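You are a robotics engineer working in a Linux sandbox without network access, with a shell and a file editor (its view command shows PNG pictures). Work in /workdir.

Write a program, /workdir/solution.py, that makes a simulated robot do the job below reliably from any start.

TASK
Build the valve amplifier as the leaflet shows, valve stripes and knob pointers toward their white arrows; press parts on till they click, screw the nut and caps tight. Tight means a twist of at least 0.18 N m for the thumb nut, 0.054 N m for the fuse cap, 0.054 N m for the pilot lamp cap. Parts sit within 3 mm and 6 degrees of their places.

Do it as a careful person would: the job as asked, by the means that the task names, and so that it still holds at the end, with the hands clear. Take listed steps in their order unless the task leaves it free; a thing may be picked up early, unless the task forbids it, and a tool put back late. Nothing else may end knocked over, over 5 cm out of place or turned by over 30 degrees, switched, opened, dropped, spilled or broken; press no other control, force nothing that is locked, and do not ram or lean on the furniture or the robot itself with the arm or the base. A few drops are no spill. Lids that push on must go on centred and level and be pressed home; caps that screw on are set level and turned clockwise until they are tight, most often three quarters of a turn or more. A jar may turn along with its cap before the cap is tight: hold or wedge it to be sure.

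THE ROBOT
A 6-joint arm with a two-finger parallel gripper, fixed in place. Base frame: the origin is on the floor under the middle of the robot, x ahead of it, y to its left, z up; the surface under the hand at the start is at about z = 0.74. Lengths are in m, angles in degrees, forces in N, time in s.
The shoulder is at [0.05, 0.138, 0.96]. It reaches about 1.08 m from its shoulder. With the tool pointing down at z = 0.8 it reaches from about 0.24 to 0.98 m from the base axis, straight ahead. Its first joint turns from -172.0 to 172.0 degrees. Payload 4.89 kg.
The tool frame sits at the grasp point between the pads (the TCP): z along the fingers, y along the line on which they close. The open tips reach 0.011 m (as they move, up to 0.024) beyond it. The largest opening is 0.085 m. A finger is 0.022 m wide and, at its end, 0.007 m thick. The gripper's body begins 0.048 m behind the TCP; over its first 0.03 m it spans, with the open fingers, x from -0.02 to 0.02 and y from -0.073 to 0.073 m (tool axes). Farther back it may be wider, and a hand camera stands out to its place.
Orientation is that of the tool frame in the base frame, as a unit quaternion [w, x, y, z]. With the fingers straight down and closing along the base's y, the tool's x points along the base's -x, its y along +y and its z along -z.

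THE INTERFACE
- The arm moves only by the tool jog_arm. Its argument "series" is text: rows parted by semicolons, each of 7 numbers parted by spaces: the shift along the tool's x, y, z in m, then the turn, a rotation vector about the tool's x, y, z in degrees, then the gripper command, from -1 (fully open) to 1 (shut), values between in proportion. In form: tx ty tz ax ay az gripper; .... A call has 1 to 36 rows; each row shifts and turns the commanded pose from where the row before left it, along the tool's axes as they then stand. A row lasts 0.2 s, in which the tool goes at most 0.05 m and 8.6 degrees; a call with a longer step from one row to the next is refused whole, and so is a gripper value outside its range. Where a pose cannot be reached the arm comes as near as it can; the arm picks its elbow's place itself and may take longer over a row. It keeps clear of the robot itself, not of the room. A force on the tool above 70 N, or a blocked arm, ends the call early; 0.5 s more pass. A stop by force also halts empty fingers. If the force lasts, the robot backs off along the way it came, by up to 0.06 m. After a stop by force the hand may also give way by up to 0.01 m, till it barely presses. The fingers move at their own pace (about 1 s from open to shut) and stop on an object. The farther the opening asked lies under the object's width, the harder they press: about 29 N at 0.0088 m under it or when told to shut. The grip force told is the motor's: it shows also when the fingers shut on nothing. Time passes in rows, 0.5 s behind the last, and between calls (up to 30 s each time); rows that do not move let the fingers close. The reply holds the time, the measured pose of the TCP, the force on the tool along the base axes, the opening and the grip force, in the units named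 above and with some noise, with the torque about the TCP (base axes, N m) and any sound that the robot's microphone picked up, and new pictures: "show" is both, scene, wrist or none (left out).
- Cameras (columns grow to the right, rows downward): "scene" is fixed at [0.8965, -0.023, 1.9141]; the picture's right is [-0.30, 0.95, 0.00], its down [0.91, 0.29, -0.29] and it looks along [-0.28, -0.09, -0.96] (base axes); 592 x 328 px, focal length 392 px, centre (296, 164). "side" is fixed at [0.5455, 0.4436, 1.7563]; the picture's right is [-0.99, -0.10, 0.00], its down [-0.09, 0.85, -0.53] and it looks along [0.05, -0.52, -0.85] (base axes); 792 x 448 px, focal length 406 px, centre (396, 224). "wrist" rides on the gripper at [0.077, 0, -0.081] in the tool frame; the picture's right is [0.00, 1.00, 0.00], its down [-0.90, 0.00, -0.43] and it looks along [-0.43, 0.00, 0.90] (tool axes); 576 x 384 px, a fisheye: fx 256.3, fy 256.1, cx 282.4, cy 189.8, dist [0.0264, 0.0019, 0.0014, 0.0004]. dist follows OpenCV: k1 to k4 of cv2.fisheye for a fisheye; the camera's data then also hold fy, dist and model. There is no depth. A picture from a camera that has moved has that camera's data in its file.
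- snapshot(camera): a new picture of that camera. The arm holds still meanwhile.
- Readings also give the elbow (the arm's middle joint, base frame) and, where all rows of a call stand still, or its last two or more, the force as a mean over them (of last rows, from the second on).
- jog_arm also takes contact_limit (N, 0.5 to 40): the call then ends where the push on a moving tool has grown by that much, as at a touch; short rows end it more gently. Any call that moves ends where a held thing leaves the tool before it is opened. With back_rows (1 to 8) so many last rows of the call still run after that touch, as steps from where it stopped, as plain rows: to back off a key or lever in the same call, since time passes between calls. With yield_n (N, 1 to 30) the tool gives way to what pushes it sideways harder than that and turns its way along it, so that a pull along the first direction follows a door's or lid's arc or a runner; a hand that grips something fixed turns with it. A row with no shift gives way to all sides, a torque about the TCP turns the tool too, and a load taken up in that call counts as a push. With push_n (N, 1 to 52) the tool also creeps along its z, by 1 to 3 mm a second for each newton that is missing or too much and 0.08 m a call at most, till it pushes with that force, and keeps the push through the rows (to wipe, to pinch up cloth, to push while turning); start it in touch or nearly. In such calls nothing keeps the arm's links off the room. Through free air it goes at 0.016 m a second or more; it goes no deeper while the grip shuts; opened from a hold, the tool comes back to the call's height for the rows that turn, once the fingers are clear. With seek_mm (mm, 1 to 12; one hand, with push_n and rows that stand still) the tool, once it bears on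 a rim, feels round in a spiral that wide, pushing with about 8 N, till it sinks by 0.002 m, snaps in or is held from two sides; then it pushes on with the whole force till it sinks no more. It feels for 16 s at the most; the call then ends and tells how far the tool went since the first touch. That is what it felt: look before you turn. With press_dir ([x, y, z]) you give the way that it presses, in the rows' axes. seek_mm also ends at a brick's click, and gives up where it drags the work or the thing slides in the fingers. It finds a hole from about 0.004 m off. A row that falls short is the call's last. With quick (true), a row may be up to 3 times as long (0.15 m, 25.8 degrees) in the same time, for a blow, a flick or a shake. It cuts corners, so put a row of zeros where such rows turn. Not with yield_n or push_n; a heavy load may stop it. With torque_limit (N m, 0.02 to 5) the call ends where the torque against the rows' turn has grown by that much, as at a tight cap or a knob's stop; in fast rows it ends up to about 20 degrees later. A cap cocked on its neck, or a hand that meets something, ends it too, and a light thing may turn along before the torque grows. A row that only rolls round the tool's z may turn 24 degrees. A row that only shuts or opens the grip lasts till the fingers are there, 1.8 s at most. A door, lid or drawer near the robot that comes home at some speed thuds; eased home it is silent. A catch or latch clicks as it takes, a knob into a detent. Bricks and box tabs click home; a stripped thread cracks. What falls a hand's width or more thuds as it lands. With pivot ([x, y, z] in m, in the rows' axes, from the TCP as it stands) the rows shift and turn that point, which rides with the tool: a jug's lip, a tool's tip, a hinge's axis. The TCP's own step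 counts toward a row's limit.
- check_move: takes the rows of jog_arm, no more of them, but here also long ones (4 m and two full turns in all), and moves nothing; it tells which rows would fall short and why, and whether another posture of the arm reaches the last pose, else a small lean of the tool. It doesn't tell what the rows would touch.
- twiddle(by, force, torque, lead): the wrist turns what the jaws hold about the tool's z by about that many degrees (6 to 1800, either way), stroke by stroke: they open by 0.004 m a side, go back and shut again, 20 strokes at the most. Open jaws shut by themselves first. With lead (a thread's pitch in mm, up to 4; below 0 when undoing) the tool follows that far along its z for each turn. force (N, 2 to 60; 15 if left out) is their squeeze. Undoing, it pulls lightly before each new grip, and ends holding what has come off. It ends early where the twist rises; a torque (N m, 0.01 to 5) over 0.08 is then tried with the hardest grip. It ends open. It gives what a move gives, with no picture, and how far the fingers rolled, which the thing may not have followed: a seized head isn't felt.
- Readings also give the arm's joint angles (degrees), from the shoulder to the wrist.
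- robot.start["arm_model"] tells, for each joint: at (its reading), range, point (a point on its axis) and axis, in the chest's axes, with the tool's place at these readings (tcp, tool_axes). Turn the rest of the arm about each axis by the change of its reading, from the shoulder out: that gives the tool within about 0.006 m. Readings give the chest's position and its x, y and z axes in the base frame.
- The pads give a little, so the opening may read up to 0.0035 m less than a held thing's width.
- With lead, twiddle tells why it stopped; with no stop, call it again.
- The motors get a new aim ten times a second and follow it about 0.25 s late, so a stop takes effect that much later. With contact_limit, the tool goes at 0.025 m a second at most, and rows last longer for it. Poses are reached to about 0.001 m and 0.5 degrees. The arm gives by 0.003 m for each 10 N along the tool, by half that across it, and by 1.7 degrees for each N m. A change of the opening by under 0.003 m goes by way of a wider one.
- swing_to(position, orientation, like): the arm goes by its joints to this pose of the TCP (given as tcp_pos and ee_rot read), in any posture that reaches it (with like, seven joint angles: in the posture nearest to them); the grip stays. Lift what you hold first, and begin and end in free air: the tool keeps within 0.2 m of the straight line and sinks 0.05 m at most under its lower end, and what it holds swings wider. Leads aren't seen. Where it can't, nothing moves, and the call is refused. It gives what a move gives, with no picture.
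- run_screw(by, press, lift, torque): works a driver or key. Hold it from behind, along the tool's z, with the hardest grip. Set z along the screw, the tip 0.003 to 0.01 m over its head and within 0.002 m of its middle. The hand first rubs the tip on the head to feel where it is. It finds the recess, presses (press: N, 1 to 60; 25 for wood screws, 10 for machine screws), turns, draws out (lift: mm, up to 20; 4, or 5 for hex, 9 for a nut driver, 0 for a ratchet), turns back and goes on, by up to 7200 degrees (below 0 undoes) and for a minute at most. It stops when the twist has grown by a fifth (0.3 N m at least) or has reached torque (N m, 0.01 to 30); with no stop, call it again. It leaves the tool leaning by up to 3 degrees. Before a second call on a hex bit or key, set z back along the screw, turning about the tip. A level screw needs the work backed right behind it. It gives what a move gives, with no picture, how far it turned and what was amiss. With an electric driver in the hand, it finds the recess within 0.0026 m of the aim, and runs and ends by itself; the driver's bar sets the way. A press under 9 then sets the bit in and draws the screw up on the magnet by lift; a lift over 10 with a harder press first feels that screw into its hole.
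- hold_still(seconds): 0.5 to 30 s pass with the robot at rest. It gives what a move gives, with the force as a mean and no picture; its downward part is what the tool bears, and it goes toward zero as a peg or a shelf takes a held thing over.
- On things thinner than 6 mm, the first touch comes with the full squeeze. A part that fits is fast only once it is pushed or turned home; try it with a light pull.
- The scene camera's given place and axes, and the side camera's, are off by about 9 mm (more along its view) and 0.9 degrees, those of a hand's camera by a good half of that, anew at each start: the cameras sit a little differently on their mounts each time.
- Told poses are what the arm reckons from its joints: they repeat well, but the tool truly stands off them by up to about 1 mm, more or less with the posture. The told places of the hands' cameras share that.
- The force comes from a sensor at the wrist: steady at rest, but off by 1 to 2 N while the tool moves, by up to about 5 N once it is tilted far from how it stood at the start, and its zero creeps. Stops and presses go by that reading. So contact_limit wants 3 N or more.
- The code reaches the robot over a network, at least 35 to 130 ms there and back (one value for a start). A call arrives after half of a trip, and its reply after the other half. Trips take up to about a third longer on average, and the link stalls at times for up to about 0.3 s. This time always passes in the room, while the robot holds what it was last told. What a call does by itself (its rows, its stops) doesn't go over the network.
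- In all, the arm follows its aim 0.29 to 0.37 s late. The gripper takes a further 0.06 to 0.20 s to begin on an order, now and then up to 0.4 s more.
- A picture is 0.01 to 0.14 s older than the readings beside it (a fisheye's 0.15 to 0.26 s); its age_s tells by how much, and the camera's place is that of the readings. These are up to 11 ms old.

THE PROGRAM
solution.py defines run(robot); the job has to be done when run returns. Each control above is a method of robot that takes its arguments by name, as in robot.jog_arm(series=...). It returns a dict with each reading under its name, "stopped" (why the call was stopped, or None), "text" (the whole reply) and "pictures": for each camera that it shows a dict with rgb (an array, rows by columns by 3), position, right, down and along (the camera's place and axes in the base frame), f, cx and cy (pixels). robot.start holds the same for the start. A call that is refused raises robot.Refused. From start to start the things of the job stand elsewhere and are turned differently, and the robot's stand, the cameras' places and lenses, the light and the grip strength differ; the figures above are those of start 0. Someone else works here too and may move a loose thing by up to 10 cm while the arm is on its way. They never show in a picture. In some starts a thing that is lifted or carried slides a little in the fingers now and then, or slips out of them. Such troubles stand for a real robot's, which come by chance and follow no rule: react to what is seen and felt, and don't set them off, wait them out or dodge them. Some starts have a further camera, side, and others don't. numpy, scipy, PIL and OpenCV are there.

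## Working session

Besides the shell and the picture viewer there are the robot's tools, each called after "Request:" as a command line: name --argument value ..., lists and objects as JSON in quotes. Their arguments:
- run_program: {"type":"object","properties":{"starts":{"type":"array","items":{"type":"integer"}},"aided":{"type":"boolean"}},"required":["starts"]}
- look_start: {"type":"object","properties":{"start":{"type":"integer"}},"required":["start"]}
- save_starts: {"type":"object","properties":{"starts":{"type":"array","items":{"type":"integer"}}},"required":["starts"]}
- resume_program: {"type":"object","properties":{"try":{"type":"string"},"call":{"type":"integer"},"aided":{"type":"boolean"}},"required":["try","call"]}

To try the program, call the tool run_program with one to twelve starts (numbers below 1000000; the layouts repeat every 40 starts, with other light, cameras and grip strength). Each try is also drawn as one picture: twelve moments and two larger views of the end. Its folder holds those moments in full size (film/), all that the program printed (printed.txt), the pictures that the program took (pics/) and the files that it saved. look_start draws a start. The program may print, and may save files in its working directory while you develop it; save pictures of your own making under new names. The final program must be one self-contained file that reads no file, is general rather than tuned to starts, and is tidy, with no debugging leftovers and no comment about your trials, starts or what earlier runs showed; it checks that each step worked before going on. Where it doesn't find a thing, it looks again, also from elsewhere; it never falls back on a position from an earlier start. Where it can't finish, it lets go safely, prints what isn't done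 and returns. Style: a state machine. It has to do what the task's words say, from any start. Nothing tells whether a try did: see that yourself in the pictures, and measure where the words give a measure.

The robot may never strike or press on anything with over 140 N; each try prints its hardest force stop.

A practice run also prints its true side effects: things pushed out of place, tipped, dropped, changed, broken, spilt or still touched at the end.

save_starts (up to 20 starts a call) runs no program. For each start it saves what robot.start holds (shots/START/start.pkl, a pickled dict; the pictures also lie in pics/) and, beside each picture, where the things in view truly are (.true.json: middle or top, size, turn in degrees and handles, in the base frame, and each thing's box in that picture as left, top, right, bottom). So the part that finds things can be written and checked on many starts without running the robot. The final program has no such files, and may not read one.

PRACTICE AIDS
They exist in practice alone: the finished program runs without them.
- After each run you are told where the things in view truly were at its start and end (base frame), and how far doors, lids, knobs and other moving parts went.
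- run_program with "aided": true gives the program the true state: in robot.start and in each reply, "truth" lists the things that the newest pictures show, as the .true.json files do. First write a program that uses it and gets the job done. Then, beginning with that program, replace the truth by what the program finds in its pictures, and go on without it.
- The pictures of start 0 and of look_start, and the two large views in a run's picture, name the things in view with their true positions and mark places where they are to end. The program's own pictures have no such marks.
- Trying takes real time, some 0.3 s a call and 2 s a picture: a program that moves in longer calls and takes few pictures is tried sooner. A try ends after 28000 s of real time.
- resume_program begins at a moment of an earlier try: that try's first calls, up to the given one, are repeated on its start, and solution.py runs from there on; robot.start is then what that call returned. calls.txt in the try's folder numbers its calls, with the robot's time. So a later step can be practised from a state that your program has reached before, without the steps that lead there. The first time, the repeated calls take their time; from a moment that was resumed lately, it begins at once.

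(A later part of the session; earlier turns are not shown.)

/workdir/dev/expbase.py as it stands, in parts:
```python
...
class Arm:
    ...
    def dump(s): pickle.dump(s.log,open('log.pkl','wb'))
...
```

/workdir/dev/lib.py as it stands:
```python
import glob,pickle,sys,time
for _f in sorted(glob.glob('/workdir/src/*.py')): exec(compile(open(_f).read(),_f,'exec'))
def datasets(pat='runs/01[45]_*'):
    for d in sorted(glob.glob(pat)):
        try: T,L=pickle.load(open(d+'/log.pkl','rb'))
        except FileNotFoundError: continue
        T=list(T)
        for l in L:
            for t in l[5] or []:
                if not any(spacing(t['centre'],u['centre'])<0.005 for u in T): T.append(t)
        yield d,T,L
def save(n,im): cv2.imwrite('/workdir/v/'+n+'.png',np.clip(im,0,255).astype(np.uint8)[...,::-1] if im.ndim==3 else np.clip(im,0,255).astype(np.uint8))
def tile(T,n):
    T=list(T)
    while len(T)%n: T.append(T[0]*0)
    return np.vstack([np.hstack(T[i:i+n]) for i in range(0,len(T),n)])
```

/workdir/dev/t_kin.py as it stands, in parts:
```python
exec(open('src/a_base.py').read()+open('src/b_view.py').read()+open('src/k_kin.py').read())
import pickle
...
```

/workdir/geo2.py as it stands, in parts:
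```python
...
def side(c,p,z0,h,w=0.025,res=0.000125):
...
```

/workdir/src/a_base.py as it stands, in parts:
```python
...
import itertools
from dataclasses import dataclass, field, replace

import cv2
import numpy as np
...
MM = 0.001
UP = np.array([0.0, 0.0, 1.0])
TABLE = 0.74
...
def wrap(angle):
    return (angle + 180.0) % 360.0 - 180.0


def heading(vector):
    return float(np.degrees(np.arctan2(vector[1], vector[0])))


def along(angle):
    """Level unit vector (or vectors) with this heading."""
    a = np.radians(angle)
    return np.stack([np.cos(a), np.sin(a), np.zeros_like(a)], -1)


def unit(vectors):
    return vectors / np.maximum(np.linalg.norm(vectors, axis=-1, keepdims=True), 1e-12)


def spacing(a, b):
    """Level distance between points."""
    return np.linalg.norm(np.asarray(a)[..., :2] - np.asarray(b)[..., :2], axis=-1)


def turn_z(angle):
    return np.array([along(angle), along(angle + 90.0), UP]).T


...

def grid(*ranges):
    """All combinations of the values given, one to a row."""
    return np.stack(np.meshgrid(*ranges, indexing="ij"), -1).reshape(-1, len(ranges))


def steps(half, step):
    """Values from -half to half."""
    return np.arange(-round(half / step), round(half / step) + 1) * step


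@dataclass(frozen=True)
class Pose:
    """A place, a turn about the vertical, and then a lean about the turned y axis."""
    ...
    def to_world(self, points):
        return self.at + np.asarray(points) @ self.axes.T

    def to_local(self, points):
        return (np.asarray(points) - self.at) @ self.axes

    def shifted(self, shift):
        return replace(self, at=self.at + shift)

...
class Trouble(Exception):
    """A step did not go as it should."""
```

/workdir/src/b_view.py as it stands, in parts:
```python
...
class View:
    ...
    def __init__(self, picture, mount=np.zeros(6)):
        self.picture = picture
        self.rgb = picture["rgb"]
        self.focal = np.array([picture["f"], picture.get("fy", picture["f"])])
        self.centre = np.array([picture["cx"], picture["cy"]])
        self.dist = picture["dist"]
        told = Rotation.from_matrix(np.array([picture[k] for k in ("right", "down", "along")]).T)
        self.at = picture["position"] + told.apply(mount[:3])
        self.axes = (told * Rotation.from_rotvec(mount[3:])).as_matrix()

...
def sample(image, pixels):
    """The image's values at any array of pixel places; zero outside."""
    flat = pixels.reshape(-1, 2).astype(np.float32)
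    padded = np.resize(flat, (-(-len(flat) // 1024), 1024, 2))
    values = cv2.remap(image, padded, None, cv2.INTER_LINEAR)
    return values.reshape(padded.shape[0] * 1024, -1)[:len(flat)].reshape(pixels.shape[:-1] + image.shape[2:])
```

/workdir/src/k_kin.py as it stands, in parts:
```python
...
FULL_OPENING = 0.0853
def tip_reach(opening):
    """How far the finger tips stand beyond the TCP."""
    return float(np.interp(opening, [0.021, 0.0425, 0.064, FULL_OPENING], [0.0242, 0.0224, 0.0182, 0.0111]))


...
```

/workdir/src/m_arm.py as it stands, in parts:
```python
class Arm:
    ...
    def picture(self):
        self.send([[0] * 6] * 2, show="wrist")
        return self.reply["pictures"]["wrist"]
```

View /workdir/v/a.png

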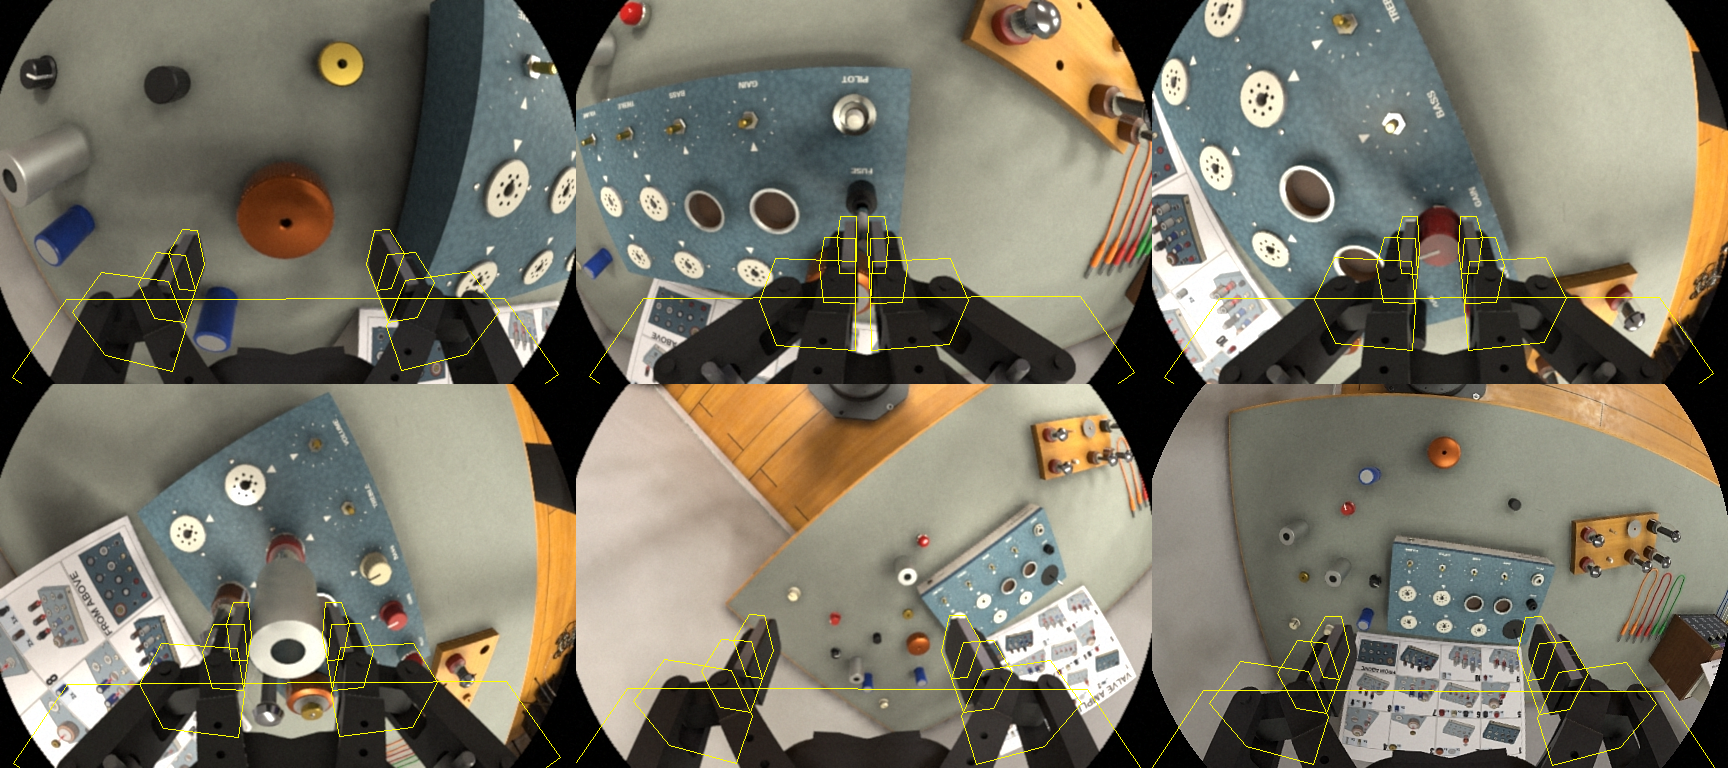

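```bash
cd /workdir; python3 - <<'E'
s=open('src/a_base.py').read()
s=s.replace("from dataclasses import dataclass, field, replace\n","from dataclasses import dataclass, field, replace\nfrom functools import cached_property\n")
s=s.replace('''def grid(*ranges):''','''def ramp(value, zero, one):
    return np.clip((value - zero) / (one - zero), 0, 1)


def grid(*ranges):''')
open('src/a_base.py','w').write(s)
E
git init -q . 2>/dev/null; cat > .gitignore <<'E'
runs
shots
v
pics
start0
*.pkl
E
rm src/b_view.py
cat > src/b_things.py <<'E'


# ---------------------------------------------------------------- the kit (millimetres)

@dataclass(frozen=True)
class Kind:
    """A sort of part. Its outline is a stack of convex pieces, each a list of (radius, height)."""
    name: str
    colour: str
    outline: tuple
    width: float          # between the pads
    tips: float           # height of the finger tips above the foot, when gripped
    mark: str = ""        # what shows its direction: a pointer or a stripe
    girth: float = 0.0    # radius of what the outline leaves out

    @property
    def radius(self):
        return max(self.girth, *(r for piece in self.outline for r, _ in piece)) * MM

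    @property
    def height(self):
        return max(z for piece in self.outline for _, z in piece) * MM


def drum(radius, foot, top, *circles):
    """A cylinder, with its top face and the circles on that."""
    return ((radius, foot), (radius, top)), *(((r, top),) for r in (radius, *circles))


def valve(dome, top):
    """A valve's base and the bright dome at its top."""
    profile = [(dome * np.cos(a), top - 11 + 11 * np.sin(a)) for a in np.radians([0, 20, 40, 60, 80])]
    return *drum(16, 14.6, 32), tuple(profile)


KNOB = (((13.5, 0), (13.5, 3)), *drum(10.5, 3, 20))
TRANSFORMER = Kind("transformer", "copper", drum(29, 0, 30, 3.3), 58, 8)
WASHER = Kind("washer", "steel", (((21, 2),), ((3, 2),)), 42, -2)
NUT = Kind("thumb nut", "brass", drum(12.5, 0, 14, 2.3), 25, 3)
BULB = Kind("bulb", "steel", (((5, 10), (5.2, 23), (4, 26.5), (2, 28)),), 10.5, 19)
FUSE = Kind("fuse", "steel", drum(3, 10, 32), 6.4, 24)
LAMP_CAP = Kind("lamp cap", "red", (((13, 0), (13, 10)), ((11.3, 10), (11.3, 15), (10, 20), (7, 24), (3, 26))), 26, 3)
FUSE_CAP = Kind("fuse cap", "black", drum(10.3, 0, 20), 21, 6)
RED_KNOB = Kind("red knob", "red", KNOB, 21.5, 6, "pointer")
CREAM_KNOB = Kind("cream knob", "cream", KNOB, 21.5, 6, "pointer")
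BLACK_KNOB = Kind("black knob", "black", KNOB, 21.5, 6, "pointer")
CAPACITOR = Kind("capacitor", "blue", (((15, 0), (15, 49)), ((11.7, 50),)), 30, 30)
RECTIFIER = Kind("rectifier valve", "steel", valve(16, 108.5), 41, 65, "stripe", 20.5)
POWER_VALVE = Kind("power valve", "steel", valve(14.5, 92.5), 29.5, 61, "stripe")
SMALL_VALVE = Kind("small valve", "steel", valve(14, 70.5), 28, 43, "stripe")
SHIELD = Kind("shield", "steel", drum(20, 0, 65, 9), 39.5, 40)

LOOSE = {TRANSFORMER: 1, NUT: 1, LAMP_CAP: 1, FUSE_CAP: 1, RED_KNOB: 1, CREAM_KNOB: 2, BLACK_KNOB: 1,
         CAPACITOR: 2, SHIELD: 2}

CHASSIS_HALF, CHASSIS_TOP = np.array([160, 100]) * MM, TABLE + 56 * MM
SOCKETS = [(-35, 66), (40, 66), (115, 66), (56, -2), (124, -2)]
SHAFTS = [(-55, -68), (5, -68), (65, -68), (125, -68)]
CUPS = [(-68, -4), (-8, -2)]
BOLT, LAMP_HOLDER, FUSE_HOLDER = (-115, 58), (-125, -70), (-130, -14)
ARROWS = np.array([(x, y - 25, 0) for x, y in SOCKETS] + [(x, y + 20, 0) for x, y in SHAFTS]) * MM

RACK_HALF, RACK_TOP = np.array([122, 60]) * MM, TABLE + 22 * MM
RACK_SLOTS = [(RECTIFIER, (-96, -34, -14.6)), (WASHER, (-32, -34, 10)), (FUSE, (32, -34, -10)),
              (SMALL_VALVE, (96, -34, -14.6)), (POWER_VALVE, (-96, 34, -14.6)), (POWER_VALVE, (-32, 34, -14.6)),
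              (BULB, (32, 34, -10)), (SMALL_VALVE, (96, 34, -14.6))]

LEAFLET_HALF, LEAFLET_DEPTH, LEAFLET_HEIGHT = 209 * MM, 150 * MM, 261 * MM
E
cat > src/c_view.py <<'E'


# ---------------------------------------------------------------- pictures

def sample(image, pixels, smooth=cv2.INTER_LINEAR):
    """The image's values at any array of pixel places; zero outside."""
    flat = pixels.reshape(-1, 2).astype(np.float32)
    padded = np.resize(flat, (-(-len(flat) // 1024), 1024, 2))
    values = cv2.remap(image, padded, None, smooth)
    return values.reshape(padded.shape[0] * 1024, -1)[:len(flat)].reshape(pixels.shape[:-1] + image.shape[2:])


def blur(image, sigma):
    return cv2.GaussianBlur(image.astype(np.float32), (0, 0), sigma)


@dataclass
class Camera:
    """What is learnt about the hand camera: the error of its mount, and the mat's tint in it."""
    mount: np.ndarray = field(default_factory=lambda: np.zeros(6))
    mat: np.ndarray = None
    doubt: int = 14


class View:
    """A picture of the hand camera, taken with the tool at `tool`."""

    def __init__(self, picture, camera, tool, opening):
        self.camera, self.tool, self.opening = camera, tool, opening
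        self.rgb = picture["rgb"]
        self.focal = np.array([picture["f"], picture.get("fy", picture["f"])])
        self.centre = np.array([picture["cx"], picture["cy"]])
        self.dist = picture["dist"]
        self.told_at = np.array(picture["position"])
        self.told_axes = Rotation.from_matrix(np.array([picture[k] for k in ("right", "down", "along")]).T).as_matrix()

    @property
    def at(self):
        return self.told_at + self.told_axes @ self.camera.mount[:3]

    def project(self, points):
        axes = self.told_axes @ Rotation.from_rotvec(self.camera.mount[3:]).as_matrix()
        local = (points - self.at).astype(np.float32) @ axes.astype(np.float32)
        radial = np.maximum(np.hypot(local[..., 0], local[..., 1]), 1e-9)
        angle = np.arctan2(radial, local[..., 2])
        a2, k = angle * angle, [float(value) for value in self.dist]
        bent = angle * (1 + a2 * (k[0] + a2 * (k[1] + a2 * (k[2] + a2 * k[3]))))
        return self.centre + self.focal * local[..., :2] * (bent / radial)[..., None]

    def scale(self, point):
        """Pixels to the metre at this point."""
        return self.focal[0] / np.linalg.norm(point - self.at)

    @cached_property
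    def clear(self):
        """One where neither the hand nor the rim of the lens is in the way."""
        rows, columns = np.indices(self.rgb.shape[:2])
        mask = (np.hypot(columns - self.centre[0], rows - self.centre[1]) < 0.47 * self.rgb.shape[1]).astype(np.uint8)
        for low, high in finger_boxes(self.opening) + [PALM_BOX]:
            corners = self.project(self.tool.to_world(grid(*np.c_[low, high])))
            hull = cv2.convexHull(corners.astype(np.int32))
            cv2.fillConvexPoly(mask, hull, 0)
            cv2.polylines(mask, [hull], True, 0, 2 * self.camera.doubt)
        return mask.astype(np.float32)

    def shows(self, points):
        return sample(self.clear, self.project(points)) > 0.99

    @cached_property
    def tints(self):
        """Logarithms of red over green, of blue over green, and of green."""
        red, green, blue = np.moveaxis(np.log(blur(self.rgb, 0.7) + 8), 2, 0)
        return np.dstack([red - green, blue - green, green])

    @cached_property
    def colours(self):
        """For each colour of the scene, how well each pixel fits it."""
        u, v = np.moveaxis(self.tints[..., :2] - self.camera.mat, 2, 0)
        mat = ramp(np.hypot(u, v), 0.045, 0.02)
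        light = self.tints[..., 2]
        weight = mat * self.clear + 1e-3
        light = light - blur(light * weight, 12) / blur(weight, 12)
        neutral = ramp(np.hypot(u - 0.02, v - 0.05), 0.11, 0.07)
        colours = {
            "mat": mat,
            "teal": ramp(np.hypot(u + 0.17, v - 0.14), 0.11, 0.06),
            "wood": ramp(np.hypot(2 * (u - 0.31), v + 0.53), 0.3, 0.18),
            "blue": ramp(v, 0.2, 0.4),
            "red": ramp(u, 0.15, 0.35) * ramp(v / np.maximum(u, 0.1), -0.45, -0.25),
            "copper": ramp(u, 0.38, 0.48) * ramp(v, -0.15, -0.3),
            "brass": ramp(v, -0.2, -0.35) * ramp(u / np.maximum(-v, 0.1), 0.65, 0.45),
            "cream": ramp(np.hypot(u - 0.07, v + 0.13), 0.11, 0.06),
            "black": neutral * ramp(light, -0.25, -0.55),
            "steel": neutral * ramp(0.5 * u + v + 0.06 * np.abs(light), 0.015, 0.045),
            "pale": neutral * ramp(self.tints[..., 2] - np.average(self.tints[..., 2], weights=weight), 0.1, 0.35),
        }
        return {name: image.astype(np.float32) for name, image in colours.items()}

    @cached_property
    def edges(self):
        """The structure tensor, scaled so that faint edges count nearly as much as strong ones."""
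        image = blur(self.rgb, 0.7)
        gx, gy = (cv2.Sobel(image, cv2.CV_32F, *order, scale=1 / 8) for order in ((1, 0), (0, 1)))
        tensor = np.dstack([(gx * gx).sum(2), (gx * gy).sum(2), (gy * gy).sum(2)])
        strongest = blur(cv2.dilate(tensor[..., 0] + tensor[..., 2], np.ones((5, 5))), 1.0)
        return tensor / (strongest + 60)[..., None]

    def edge_strength(self, points, normals):
        """From 0 to 1: how much of an edge with these normals lies at the points."""
        xx, xy, yy = np.moveaxis(sample(self.edges, self.project(points), cv2.INTER_CUBIC), -1, 0)
        nx, ny = normals.T
        across = xx * nx * nx + 2 * xy * nx * ny + yy * ny * ny
        return np.sqrt(np.maximum(3 * across - 2 * (xx + yy), 0))


def mat_tint(view):
    """The commonest tint on the table in front of the robot."""
    polar = grid(np.arange(0.4, 0.85, 0.01), np.arange(-45.0, 25.0))
    points = along(polar[:, 1]) * polar[:, :1] + TABLE * UP
    tints = sample(view.tints, view.project(points[view.shows(points)]))[:, :2]
    counts = (np.linalg.norm(tints[::10, None] - tints, axis=2) < 0.02).sum(1)
    return np.median(tints[np.linalg.norm(tints - tints[::10][counts.argmax()], axis=1) < 0.04], axis=0)
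E
python3 - <<'E'
s=open('/workdir/src/k_kin.py').read()
s=s.replace('''@dataclass
class Posture:''','''def finger_boxes(opening):
    """Lowest and highest corners of boxes round the fingers, from the TCP, with z up the hand."""
    half, tip = opening / 2 / MM, -tip_reach(opening) / MM
    right = [((-11, half, tip), (11, half + 8, tip + 19)), ((-11, half, tip + 19), (11, half + 14, tip + 38)),
             ((-14, half, tip + 38), (14, half + 31, tip + 60)), ((-20, half, 46), (20, 60 + 0.32 * half, 80))]
    return [np.sort(np.array(box) * [1, side, 1], axis=0) * MM for box in right for side in (1, -1)]


PALM_BOX = np.array([(-30, -42, 64), (30, 42, 80)]) * MM


@dataclass
class Posture:''')
open('/workdir/src/k_kin.py','w').write(s)
E
cat >> dev/lib.py <<'E'
def views_of(L,cam=None):
    cam=cam or Camera()
    V=[View(l[1],cam,Pose(l[2],l[3],l[4]),FULL_OPENING) for l in L]
    cam.mat=mat_tint(V[3])
    return V,cam
E
cat > dev/t2.py <<'E'
exec(open('/workdir/dev/lib.py').read())
pal={'mat':(60,80,60),'teal':(0,160,160),'wood':(150,110,40),'blue':(0,0,255),'red':(255,0,0),'copper':(255,110,0),'brass':(255,255,0),'cream':(0,255,0),'black':(255,0,255),'steel':(130,130,160),'pale':(120,120,90)}
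R=[]
for d,T,L in list(datasets())[:int(9)]:
    V,cam=views_of(L); print(d,cam.mat)
    v=V[0 if len(R)%2 else 1]; t=time.time()
    im=sum(v.colours[k][...,None]*np.array(c) for k,c in pal.items())*(0.4+0.6*v.clear[...,None]); R.append(im)
print(time.time()-t)
save('a',tile(R,3))
E
python3 dev/t2.py
```

```text
runs/014_start0 [ 0.01025001 -0.12322714]
runs/014_start4 [-0.01091586 -0.10706446]
runs/015_start1 [ 0.01738521 -0.11713772]
runs/015_start10 [ 0.01941282 -0.10900879]
runs/015_start12 [-0.0164234  -0.08473672]
runs/015_start17 [-0.0316585 -0.068057 ]
runs/015_start38 [ 0.00579947 -0.12093964]
runs/015_start6 [-0.00057523 -0.09754105]
runs/015_start7 [ 0.01089755 -0.0885904 ]
0.05491900444030762
```

View /workdir/v/a.png

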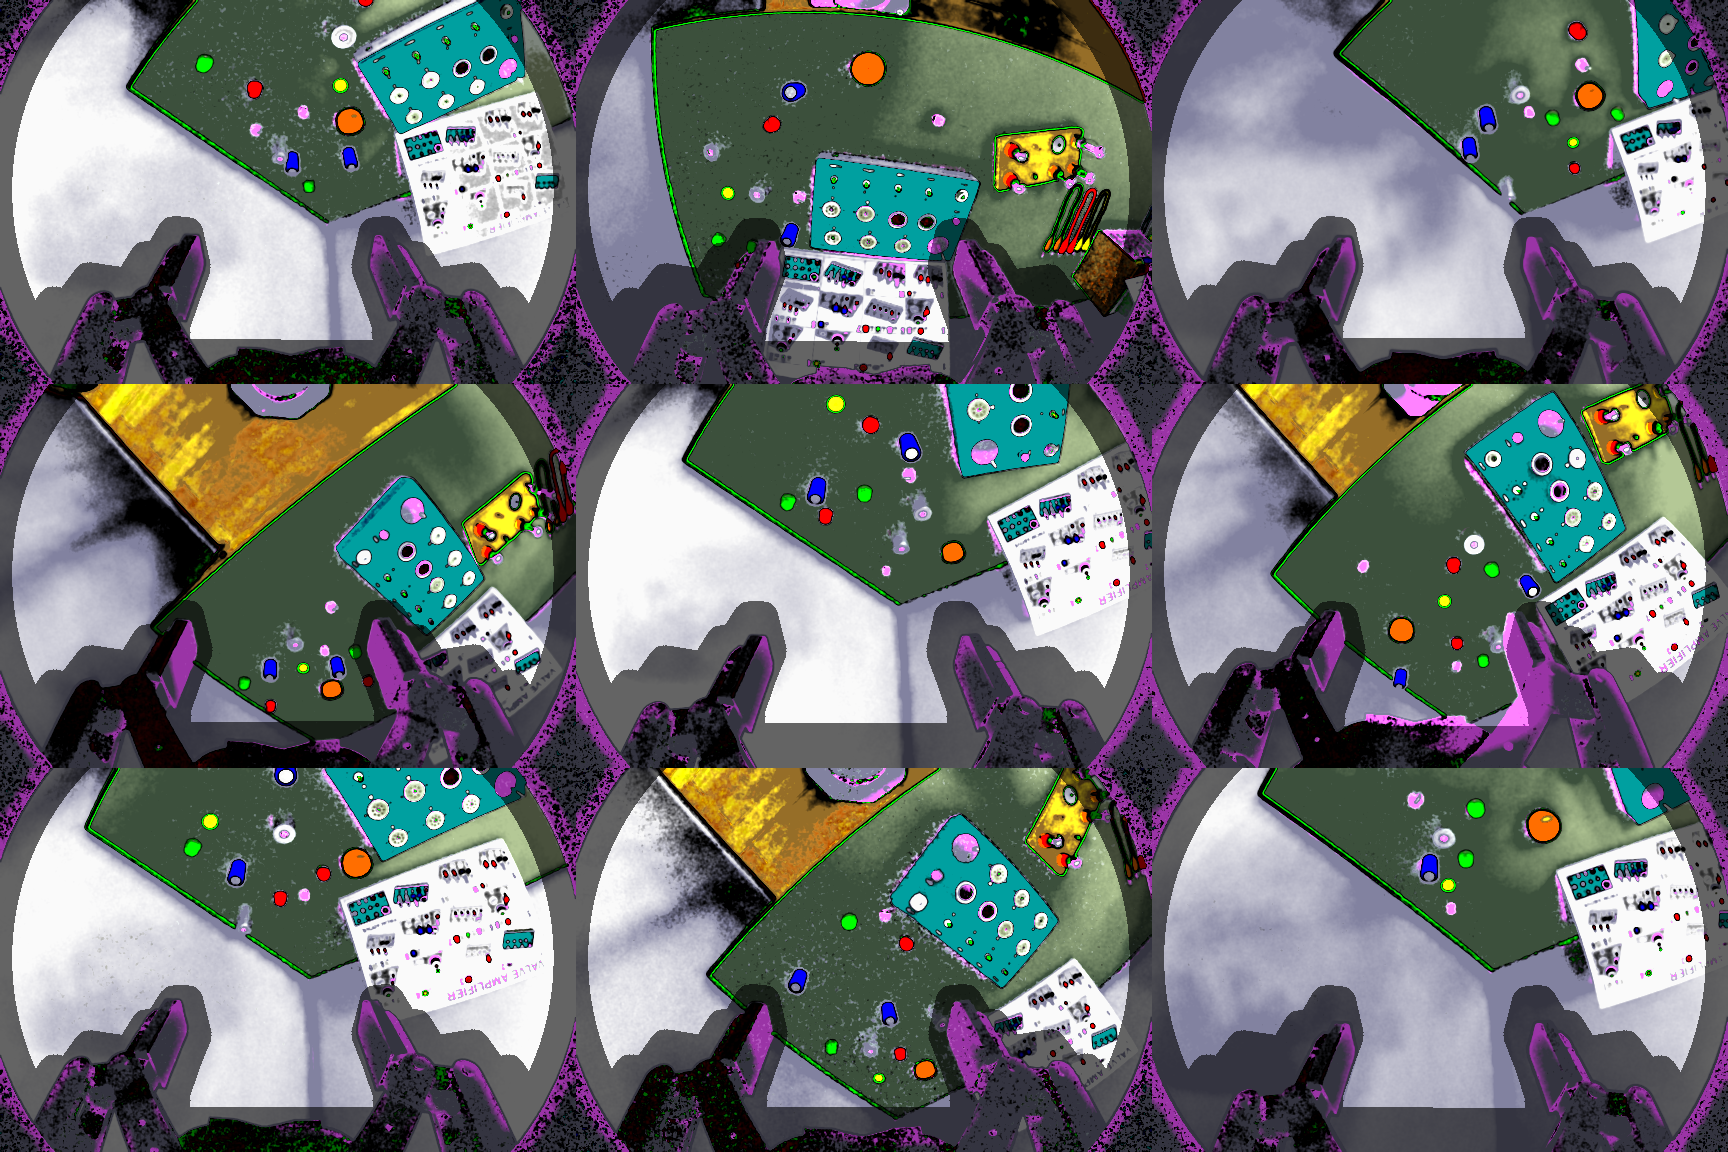

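```bash
cd /workdir; python3 - <<'E'
s=open('src/c_view.py').read()
s=s.replace('''            "pale": neutral * ramp(self.tints[..., 2] - np.average(self.tints[..., 2], weights=weight), 0.1, 0.35),
''','''            "print": ramp(blur(white * np.abs(light - blur(light, 2)), 5), 0.005, 0.02) * (1 - mat),
''')
s=s.replace('''        colours = {
''','''        white = neutral * ramp(self.tints[..., 2] - np.average(self.tints[..., 2], weights=weight), 0.1, 0.35)
        colours = {
''')
open('src/c_view.py','w').write(s)
E
cat > src/d_fit.py <<'E'


# ---------------------------------------------------------------- fitting outlines to pictures

def circle(radius, centre, count=36):
    return along(np.arange(count) * 360.0 / count) * radius + centre


def sides(loop):
    """The segments of a closed line."""
    return np.stack([loop, np.roll(loop, -1, axis=0)], 1)


def rectangle(half, z=0.0):
    return np.array([(-half[0], -half[1], z), (half[0], -half[1], z), (half[0], half[1], z), (-half[0], half[1], z)])


def subdivided(segments, step):
    """Points about `step` apart on the segments, and the direction at each."""
    runs = segments[:, 1] - segments[:, 0]
    lengths = np.linalg.norm(runs, axis=1)
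    ends = np.cumsum(lengths)
    marks = np.arange(step / 2, ends[-1], step)
    index = np.searchsorted(ends, marks)
    return segments[index, 1] - unit(runs[index]) * (ends[index] - marks)[:, None], unit(runs[index])


def part_outline(kind):
    """A function that gives the visible outline of a part, in the part's own axes."""
    pieces = [np.vstack([circle(r, UP * z) for r, z in piece]) * MM for piece in kind.outline]

    def outline(view, pose):
        visible, cover = [], []
        for piece in reversed(pieces):
            pixels = view.project(pose.to_world(piece)).astype(np.float32)
            hull = cv2.convexHull(pixels, returnPoints=False)[:, 0]
            points, ways = subdivided(sides(piece[hull]), 1.5 / view.scale(pose.at))
            free = [all(cv2.pointPolygonTest(shape, pixel, True) < -0.5 for shape in cover)
                    for pixel in view.project(pose.to_world(points)).tolist()]
            visible.append((points[free], ways[free]))
            cover.append(pixels[hull])
        return tuple(np.vstack(column) for column in zip(*visible))
    return outline


def drawn_outline(*loops):
    """The same for lines that look alike from every side."""
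    segments = np.vstack([sides(loop) for loop in loops])
    return lambda view, pose: subdivided(segments, 5.0 / view.scale(pose.at))


def align(views, outline, pose, x=0.0, y=0.0, z=0.0, yaw=0.0, lean=0.0, pull=0.0):
    """Moves the pose, within the spans given, to where its outline lies best on the edges.

    Gives that pose and a score from 0 to 1. `pull` is what a move by a whole span costs.
    """
    spans = np.array([x, y, z, np.radians(yaw), np.radians(lean)])
    moved, score = np.zeros(5), 0.0
    for stage, pixels in enumerate((1.3, 0.45, 0.15)):
        seen = []
        for view in views:
            local, ways = outline(view, pose)
            shown = view.shows(pose.to_world(local))
            if shown.mean() > 0.25:
                thin = 1 if stage else 1 + shown.sum() // 130
                seen.append((view, local[shown][::thin], ways[shown][::thin]))
        if not seen:
            return pose, 0.0
        everything = np.vstack([local for _, local, _ in seen])
        middle = everything.mean(0)
        lever = np.linalg.norm(everything - middle, axis=1).mean()
        step = pixels / np.mean([view.scale(pose.at) for view, _, _ in seen]) / np.array([1, 1, 1, lever, lever])
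        reach = np.minimum(spans, 3 * step) if stage else spans
        moves = grid(*(steps(half, size) for half, size in zip(reach, step)))
        scores = np.zeros(len(moves))
        for view, local, ways in seen:
            points = pose.to_world(local)
            tangent = unit(view.project(pose.to_world(local + MM * ways)) - view.project(points))
            motions = np.stack([*np.broadcast_to(np.eye(3)[:, None], (3, *local.shape)),
                                np.cross(UP, local - middle), np.cross([0, 1, 0], local - middle)]) @ pose.axes.T
            strength = view.edge_strength(points + np.tensordot(moves, motions, 1), tangent[:, ::-1] * [1, -1])
            scores += strength.sum(1) / len(everything)
        best = np.argmax(scores - pull * (((moved + moves) / np.maximum(spans, 1e-9)) ** 2).sum(1))
        moved, score = moved + moves[best], scores[best]
        turned = Pose(np.zeros(3), pose.yaw + np.degrees(moves[best, 3]), pose.lean + np.degrees(moves[best, 4]))
        pose = turned.shifted(pose.to_world(middle + moves[best, :3]) - turned.to_world(middle))
    return pose, float(score)


def colour_share(views, kind, pose):
    """How much of the part, standing in this pose, has the part's colour."""
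    points = pose.to_world(np.vstack([circle(0.6 * kind.radius, UP * kind.height * h, 12) for h in (0.3, 0.6, 0.9)]))
    values = np.concatenate([sample(view.colours[kind.colour], view.project(points[view.shows(points)]))
                             for view in views if view.shows(points).any()] or [[0.0]])
    return float(values.mean())


def read_mark(view, kind, pose):
    """The heading of a knob's pointer or a valve's stripe, and its contrast against what lies beside it."""
    light = np.log(blur(view.rgb[..., 1], 0.6) + 8) * (-1 if kind.colour == "cream" else 1)
    if kind.mark == "pointer":
        angles = np.arange(0.0, 360.0, 0.5)
        line = along(angles)[:, None] * np.linspace(2.5, 9.5, 12)[:, None] + UP * 20
        strips = [line + along(angles + 90.0)[:, None] * offset for offset in (-0.5, 0.5, -2.2, 2.2)]
    else:
        angles = heading(pose.to_local(view.at)) + steps(65.0, 0.5)
        strips = [along(angles + offset)[:, None] * 16 + np.linspace(17, 29, 12)[:, None] * UP
                  for offset in (-4, 4, -12, 12)]
    values = [sample(light, view.project(pose.to_world(strip * MM)), cv2.INTER_CUBIC) for strip in strips]
    rise = (values[0] + values[1] - values[2] - values[3]).mean(1) / 2
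    best = ndimage.gaussian_filter1d(rise, 4, mode="wrap").argmax()
    contrast = np.percentile(np.minimum(values[0] - values[2], values[1] - values[3])[best], 25)
    return pose.yaw + angles[best], float(contrast)
E
cat > src/e_find.py <<'E'


# ---------------------------------------------------------------- finding things

class Plan:
    """Several views laid over each other as seen from straight above."""

    def __init__(self, views, centre=(0.62, -0.15), half=(0.55, 0.8), cell=0.005, hides=None):
        self.views, self.cell, self.hides = views, cell, hides
        xs, ys = (middle + steps(size, cell) for middle, size in zip(centre, half))
        self.points = grid(xs, ys, [0.0]).reshape(len(xs), len(ys), 3)
        self.levels = {}

    def layer(self, colour, z):
        """The mean of a colour at this height, and where it was seen at all."""
        if z not in self.levels:
            points, self.levels[z] = self.points + UP * z, []
            for view in self.views:
                pixels = view.project(points)
                weight = sample(view.clear, pixels) / np.linalg.norm(points - view.at, axis=2) ** 2
                self.levels[z].append((view, pixels, weight * ~self.hides(points, view.at) if self.hides else weight))
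        total = sum(weight for _, _, weight in self.levels[z])
        mean = sum(sample(view.colours[colour], pixels) * weight for view, pixels, weight in self.levels[z])
        return (mean / (total + 1e-6)).astype(np.float32), total > 0.1

    def match(self, template, z, allowed=True):
        """The best pose for a template of (colour, height, points, weight), and its score from -1 to 1."""
        layers = [np.where(seen, 2 * mean - 1, 0).astype(np.float32)
                  for mean, seen in (self.layer(colour, height) for colour, height, _, _ in template)]
        size = int(max(np.linalg.norm(points, axis=1).max() for _, _, points, _ in template) / self.cell) + 1
        total = sum(abs(weight) for *_, weight in template)
        best = (None, -1.0)
        for yaw in np.arange(0.0, 360.0, 4.0):
            score = 0
            for layer, (_, _, points, weight) in zip(layers, template):
                cells = np.round(points @ turn_z(yaw).T / self.cell).astype(int) + size
                kernel = np.zeros((2 * size + 1,) * 2, np.float32)
                np.add.at(kernel, (cells[:, 0], cells[:, 1]), weight / len(points) / total)
                score = score + cv2.filter2D(layer, -1, kernel, borderType=cv2.BORDER_CONSTANT)
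            score = np.where(allowed, score, -1)
            if score.max() > best[1]:
                best = Pose(self.points.reshape(-1, 3)[score.argmax()] + UP * z, wrap(yaw)), float(score.max())
        return best


def patch(x, y, half_x, half_y):
    """Points that fill a rectangle given in millimetres."""
    return grid(x + steps(half_x, 4), y + steps(half_y, 4), [0]) * MM


def border(half, margin):
    return subdivided(sides(rectangle(half + margin)), 4 * MM)[0]


def best_run(values):
    """The stretch with the greatest sum: its start, its end and that sum."""
    sums = np.r_[0, np.cumsum(values)]
    end = int(np.argmax(sums - np.minimum.accumulate(sums)))
    start = int(np.argmin(sums[:end + 1]))
    return start, end, sums[end] - sums[start]


def find_table(views):
    """The rectangle that the mat fills best: its middle, and half its sides."""
    plan = Plan(views, cell=0.006)
    mat, seen = plan.layer("mat", TABLE)
    points, gain = plan.points[seen], mat[seen] - 0.15
    best = (-np.inf,)
    for yaw in np.arange(-45.0, 45.0, 0.5):
        cells = np.floor(points @ turn_z(yaw) / plan.cell).astype(int)[:, :2]
        origin = cells.min(0)
        shape = np.ptp(cells, axis=0) + 1
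        sums = np.bincount(np.ravel_multi_index((cells - origin).T, shape), gain, shape.prod()).reshape(shape)
        y0, y1 = 0, shape[1]
        for _ in range(2):
            x0, x1, _ = best_run(sums[:, y0:y1].sum(1))
            y0, y1, score = best_run(sums[x0:x1].sum(0))
        if score > best[0]:
            best = score, yaw, (np.array([(x0, y0), (x1, y1)]) + origin) * plan.cell
    _, yaw, (low, high) = best
    return Pose(turn_z(yaw) @ np.r_[(low + high) / 2, TABLE], yaw), (high - low) / 2


CHASSIS_OUTLINE = drawn_outline(rectangle(CHASSIS_HALF), *(circle(17, (x, y, 3.5)) * MM for x, y in SOCKETS),
                                *(circle(18.5, (x, y, 12)) * MM for x, y in CUPS))
RACK_OUTLINE = drawn_outline(rectangle(RACK_HALF))
LEAFLET_OUTLINE = drawn_outline(np.array([(-LEAFLET_HALF, 0, 0), (LEAFLET_HALF, 0, 0),
                                          (LEAFLET_HALF, LEAFLET_DEPTH, LEAFLET_HEIGHT),
                                          (-LEAFLET_HALF, LEAFLET_DEPTH, LEAFLET_HEIGHT)]))


def find_chassis(plan):
    fittings = np.vstack([patch(x, y, 8, 8) for x, y in (*SOCKETS, *CUPS, BOLT)])
    pose, score = plan.match([("teal", CHASSIS_TOP, patch(0, 0, 156, 96), 2), ("teal", CHASSIS_TOP, fittings, -1),
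                              ("teal", CHASSIS_TOP, border(CHASSIS_HALF, 0.012), -1)], CHASSIS_TOP)
    return align(plan.views, CHASSIS_OUTLINE, pose, x=0.01, y=0.01, yaw=4)[0] if score > 0.3 else None


def find_rack(plan, allowed):
    pose, score = plan.match([("wood", RACK_TOP, patch(0, 0, 118, 56), 2),
                              ("wood", RACK_TOP, border(RACK_HALF, 0.012), -1)], RACK_TOP, allowed)
    if score < 0.2:
        return None
    return align(plan.views, RACK_OUTLINE, pose, x=0.01, y=0.01, yaw=4)[0]


def rack_facing(views, pose):
    """The rack's pose or its reverse, whichever has the red-based valves at their end."""
    def redness(candidate):
        points = candidate.to_world(np.vstack([circle(12, (96, y, 12), 12) for y in (-34, 34)]) * MM)
        return sum(sample(view.colours["red"] * view.clear, view.project(points)).sum() for view in views)
    return max(pose, replace(pose, yaw=wrap(pose.yaw + 180.0)), key=redness)


def find_leaflet(plan):
    template = [("mat", TABLE, patch(0, -12, 200, 4), 1), ("mat", TABLE, patch(0, 16, 200, 4), -1)]
    for share in (0.15, 0.5, 0.85):
        y, z = LEAFLET_DEPTH * share / MM, TABLE + LEAFLET_HEIGHT * share
        template += [("print", z, patch(0, y, 190, 4), 1.5),
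                     ("print", z, np.vstack([patch(x, y, 8, 4) for x in (-235, 235)]), -0.5)]
    pose, score = plan.match(template, TABLE)
    return align(plan.views, LEAFLET_OUTLINE, pose, x=0.025, y=0.025, yaw=5)[0] if score > 0.3 else None


def sight_arrows(view, chassis, span):
    """The numbers of the white arrows that show in a view, and the pixel of each one's middle."""
    pose, _ = align([view], CHASSIS_OUTLINE, chassis, x=span, y=span, yaw=150 * span)
    window = grid(steps(6.4, 0.2), steps(6.4, 0.2), [0]).reshape(65, 65, 3) * MM
    rim = np.pad(np.zeros((59, 59), bool), 3, constant_values=True)
    red = view.rgb[..., 0].astype(np.float32)
    found = []
    for number, arrow in enumerate(ARROWS):
        points = pose.to_world(arrow + window)
        pixels = view.project(points)
        values = sample(red, pixels)
        ground = np.median(values)
        rise = values[22:43, 22:43].max() - ground
        if not view.shows(points).all() or rise < 35 or (sample(view.colours["teal"], pixels)[rim] > 0.3).mean() < 0.8:
            continue
        labels, _ = ndimage.label(values > ground + rise / 2)
        blob = labels == labels[22:43, 22:43].flat[values[22:43, 22:43].argmax()]
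        if 12 < blob.sum() * 0.04 < 40 and not blob[rim].any():
            weight = np.clip(values - ground - 0.2 * rise, 0, None) * ndimage.binary_dilation(blob, iterations=5)
            found.append((number, np.average(pixels.reshape(-1, 2), axis=0, weights=weight.ravel())))
    return found


def calibrate(views, camera, chassis):
    """Works out the camera's mount and the chassis's pose together. Gives the pose and the typical miss."""
    for span in (0.016, 0.003):
        sights = [(view, *map(np.array, zip(*found))) for view in views
                  if (found := sight_arrows(view, chassis, span))]
        if sum(len(numbers) for _, numbers, _ in sights) < 20:
            raise Trouble("too few arrows show on the chassis")

        def misses(x):
            camera.mount = x[:6]
            arrows = Pose(x[6:9], x[9]).to_world(ARROWS)
            return np.concatenate([*((view.project(arrows[numbers]) - pixels).ravel() for view, numbers, pixels in sights),
                                   [(x[8] - CHASSIS_TOP) / MM]])

        fit = least_squares(misses, np.r_[camera.mount, chassis.at, chassis.yaw], loss="soft_l1", f_scale=0.3,
                            x_scale=[MM] * 3 + [0.003] * 3 + [MM] * 3 + [0.3])
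        camera.mount, chassis = fit.x[:6], Pose(fit.x[6:9], fit.x[9])
    return chassis, float(np.median(np.abs(fit.fun)))


def relocate(view, chassis, near):
    """The chassis's pose in this view, truest round the point `near`; None if it isn't where it was."""
    found = sight_arrows(view, chassis, 0.004)
    if len(found) < 2:
        return None
    numbers, pixels = map(np.array, zip(*found))
    weights = 1 / np.hypot(1, spacing(chassis.to_world(ARROWS[numbers]), near) / 0.07)

    def pose(x):
        return Pose(chassis.at + [x[0] * MM, x[1] * MM, 0], chassis.yaw + x[2])

    def misses(x):
        return np.r_[((view.project(pose(x).to_world(ARROWS[numbers])) - pixels) * weights[:, None]).ravel(), 0.5 * x[2]]

    fit = least_squares(misses, np.zeros(3), loss="soft_l1", f_scale=0.3)
    return pose(fit.x) if np.median(np.abs(fit.fun[:-1])) < 0.6 else None
E
sed -i 's/local = (points - self.at).astype(np.float32) @ axes.astype(np.float32)/local = (points - self.at) @ axes/' src/c_view.py
cat > dev/t4.py <<'E'
exec(open('/workdir/dev/lib.py').read())
R=[];out={}
for d,T,L in datasets():
    V,cam=views_of(L); t=time.time(); S=V[:6]
    tab,half=find_table(S); t1=time.time()
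    plan=Plan(S); ch=find_chassis(plan); t2=time.time()
    spin=[v for v,l in zip(V,L) if l[0] in('spin','tilt')]
    ch2,miss=calibrate(spin,cam,ch); t3=time.time(); cam.doubt=4
    V,cam=views_of(L,cam); S=V[:6]; plan=Plan(S);tab,half=find_table(S)
    on=(abs(tab.to_local(plan.points)[...,:2])<half-0.04).all(2)
    rack=rack_facing(S,find_rack(plan,on)); t4=time.time(); leaf=find_leaflet(plan); t5=time.time()
    c=[t for t in T if 'chassis' in t['name']][0]; w=[t for t in T if 'washer' in t['name']][0]
    print(d[5:],'table',tab.yaw,half.round(3),'ch',((ch.at-c['centre'])[:2]*1e3).round(1),((ch2.at-c['centre'])[:2]*1e3).round(1),round(ch2.at[2],4),wrap(ch2.yaw-c['yaw']).round(1),'miss %.2f'%miss,(cam.mount*1e3).round(1))
    print('    rack',((rack.to_world([-.032,-.034,0])-w['centre'])[:2]*1e3).round(1),wrap(rack.yaw-w['yaw']).round(1),'leaf',leaf and leaf.at.round(3),leaf and round(leaf.yaw),np.diff([t,t1,t2,t3,t4,t5]).round(1))
    out[d]=(cam.mount,cam.mat,tab.at,tab.yaw,half,ch2.at,ch2.yaw,rack.at,rack.yaw,leaf.at,leaf.yaw)
    v=S[2];im=v.rgb.copy()
    def draw(P,c):
        for p in v.project(P).round().astype(int): cv2.circle(im,tuple(map(int,p)),1,c,-1)
    draw(tab.to_world(subdivided(sides(rectangle(half)),.01)[0]),(255,0,0))
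    for o,p in((CHASSIS_OUTLINE,ch2),(RACK_OUTLINE,rack),(LEAFLET_OUTLINE,leaf)): draw(p.to_world(o(v,p)[0]),(255,0,255))
    R.append(im)
save('a',tile(R,3)); pickle.dump(out,open('dev/fixed.pkl','wb'))
E
python3 dev/t4.py
```

```text
014_start0 table 0.5 [0.39 0.69] ch [4.5 0.2] [0.1 0.5] 0.7969 0.7 miss 0.09 [-2.8  1.4 -6.4  9.   3.2 -6.1]
    rack [-1.6 -0.2] 0.5 leaf [ 0.9   -0.151  0.74 ] -102 [0.9 1.3 3.1 1.8 3. ]
014_start4 table -45.0 [0.39  0.858] ch [2.9 4.6] [-0.2 -0.1] 0.7967 0.2 miss 0.08 [-4.6 -1.7 -0.3 -2.2  0.6 -8. ]
    rack [0.3 0.4] 0.4 leaf [ 0.926 -0.664  0.74 ] 81 [0.9 1.3 2.1 2.  3.1]
015_start1 table 0.0 [0.384 0.612] ch [2.4 2.2] [-0.5  1.1] 0.7969 -0.6 miss 0.08 [-2.1 -0.1 -6.3  4.6 -0.8  5.8]
    rack [0.3 0.9] 0.0 leaf [0.965 0.003 0.74 ] -96 [0.9 1.2 1.9 1.8 2.8]
015_start10 table 0.0 [0.384 0.711] ch [ 2.1 -2.1] [ 0.3 -0. ] 0.7964 0.5 miss 0.08 [-0.2  0.7 -1.4  4.   4.8  4.1]
    rack [-0.  -0.2] 0.6 leaf [ 0.942 -0.205  0.74 ] -83 [0.8 1.1 1.8 1.9 2.9]Traceback (most recent call last):
  File "/workdir/dev/t4.py", line 8, in <module>
    ch2,miss=calibrate(spin,cam,ch); t3=time.time(); cam.doubt=4
             ~~~~~~~~~^^^^^^^^^^^^^
  File "/workdir/src/e_find.py", line 154, in calibrate
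    raise Trouble("too few arrows show on the chassis")
Trouble: too few arrows show on the chassis
```

View /workdir/v/a.png

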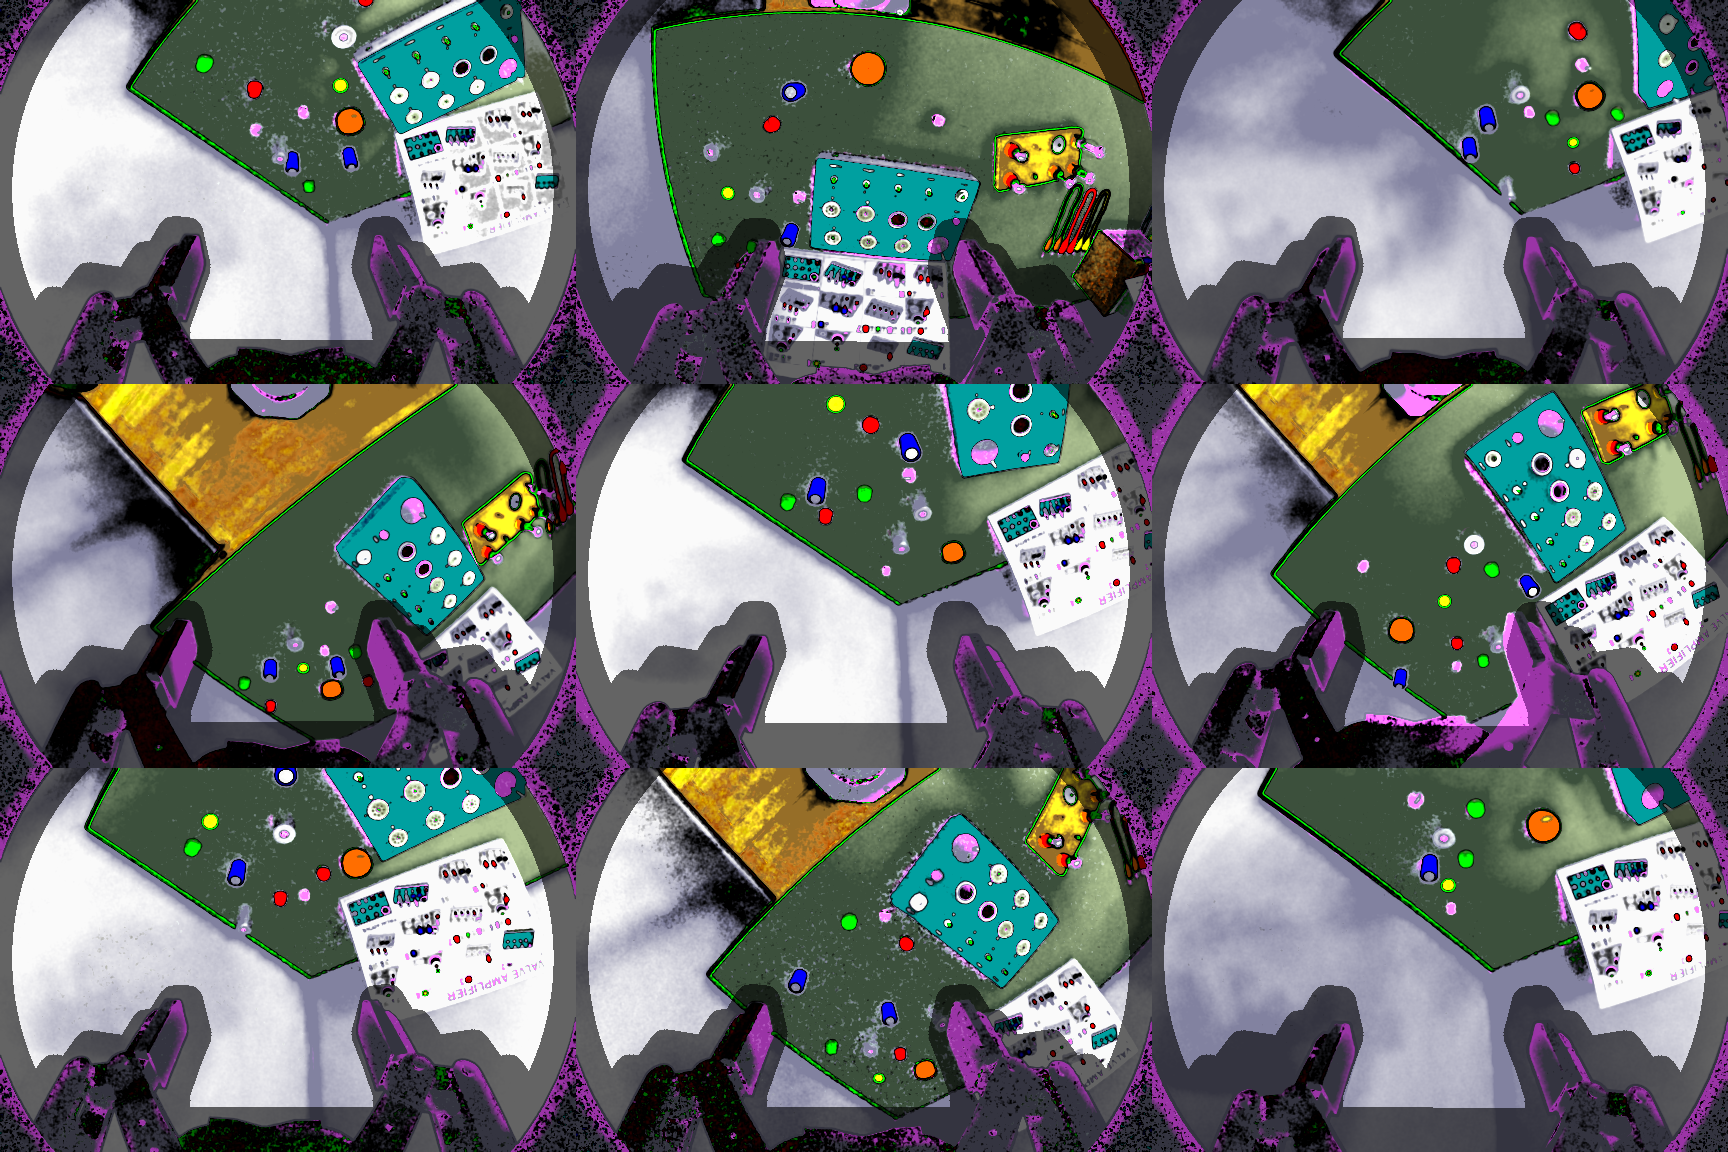

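```bash
cd /workdir; python3 - <<'E'
import json,glob
print({tuple(t['foot_top_z']) for f in glob.glob('shots/*/pics/*scene*.true.json') for t in json.load(open(f))['things'] if 'chassis' in t['name']})
E
cat > dev/t5.py <<'E'
exec(open('/workdir/dev/lib.py').read())
R=[]
for d,T,L in datasets():
    V,cam=views_of(L); S=V[:6]; plan=Plan(S)
    if d.endswith(('t12','t4','t0')):
        ch=find_chassis(plan); c=[t for t in T if 'chassis' in t['name']][0]; print(d,ch,c)
        print([len(sight_arrows(v,ch,0.016)) for v,l in zip(V,L) if l[0]=='spin'])
        R+= [np.dstack([plan.layer('print',z)[0] for z in(.78,.87,.96)])*255, np.dstack([plan.layer('mat',TABLE)[0],plan.layer('teal',CHASSIS_TOP)[0],plan.layer('mat',TABLE)[1]*.3])*255]
save('a',cv2.resize(tile(R,2),None,fx=1.6,fy=1.6))
E
python3 dev/t5.py
```

```text
{(0.74, 0.846)}
runs/014_start0 Pose(at=array([ 0.71045719, -0.18375828,  0.796     ]), yaw=np.float64(-90.41742802837025), lean=np.float64(0.0)) {'name': 'amplifier chassis', 'centre': [0.706, -0.184, 0.793], 'size': [0.32, 0.2, 0.106], 'yaw': -91.0, 'tilt': 0, 'foot_top_z': [0.74, 0.846]}
[9, 9, 7, 8, 3, 6, 7, 3]
runs/014_start4 Pose(at=array([ 0.57289542, -0.39041997,  0.796     ]), yaw=np.float64(-137.69782418242022), lean=np.float64(0.0)) {'name': 'amplifier chassis', 'centre': [0.57, -0.395, 0.793], 'size': [0.32, 0.2, 0.106], 'yaw': -138.0, 'tilt': 0, 'foot_top_z': [0.74, 0.846]}
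[9, 9, 9, 9, 9, 9, 7, 7]
runs/015_start12 Pose(at=array([ 0.57477222, -0.17783804,  0.796     ]), yaw=np.float64(159.0098779726595), lean=np.float64(0.0)) {'name': 'amplifier chassis', 'centre': [0.568, -0.181, 0.793], 'size': [0.32, 0.2, 0.106], 'yaw': 158.0, 'tilt': 0, 'foot_top_z': [0.74, 0.846]}
[1, 2, 2, 1, 0, 0, 1, 0]
```

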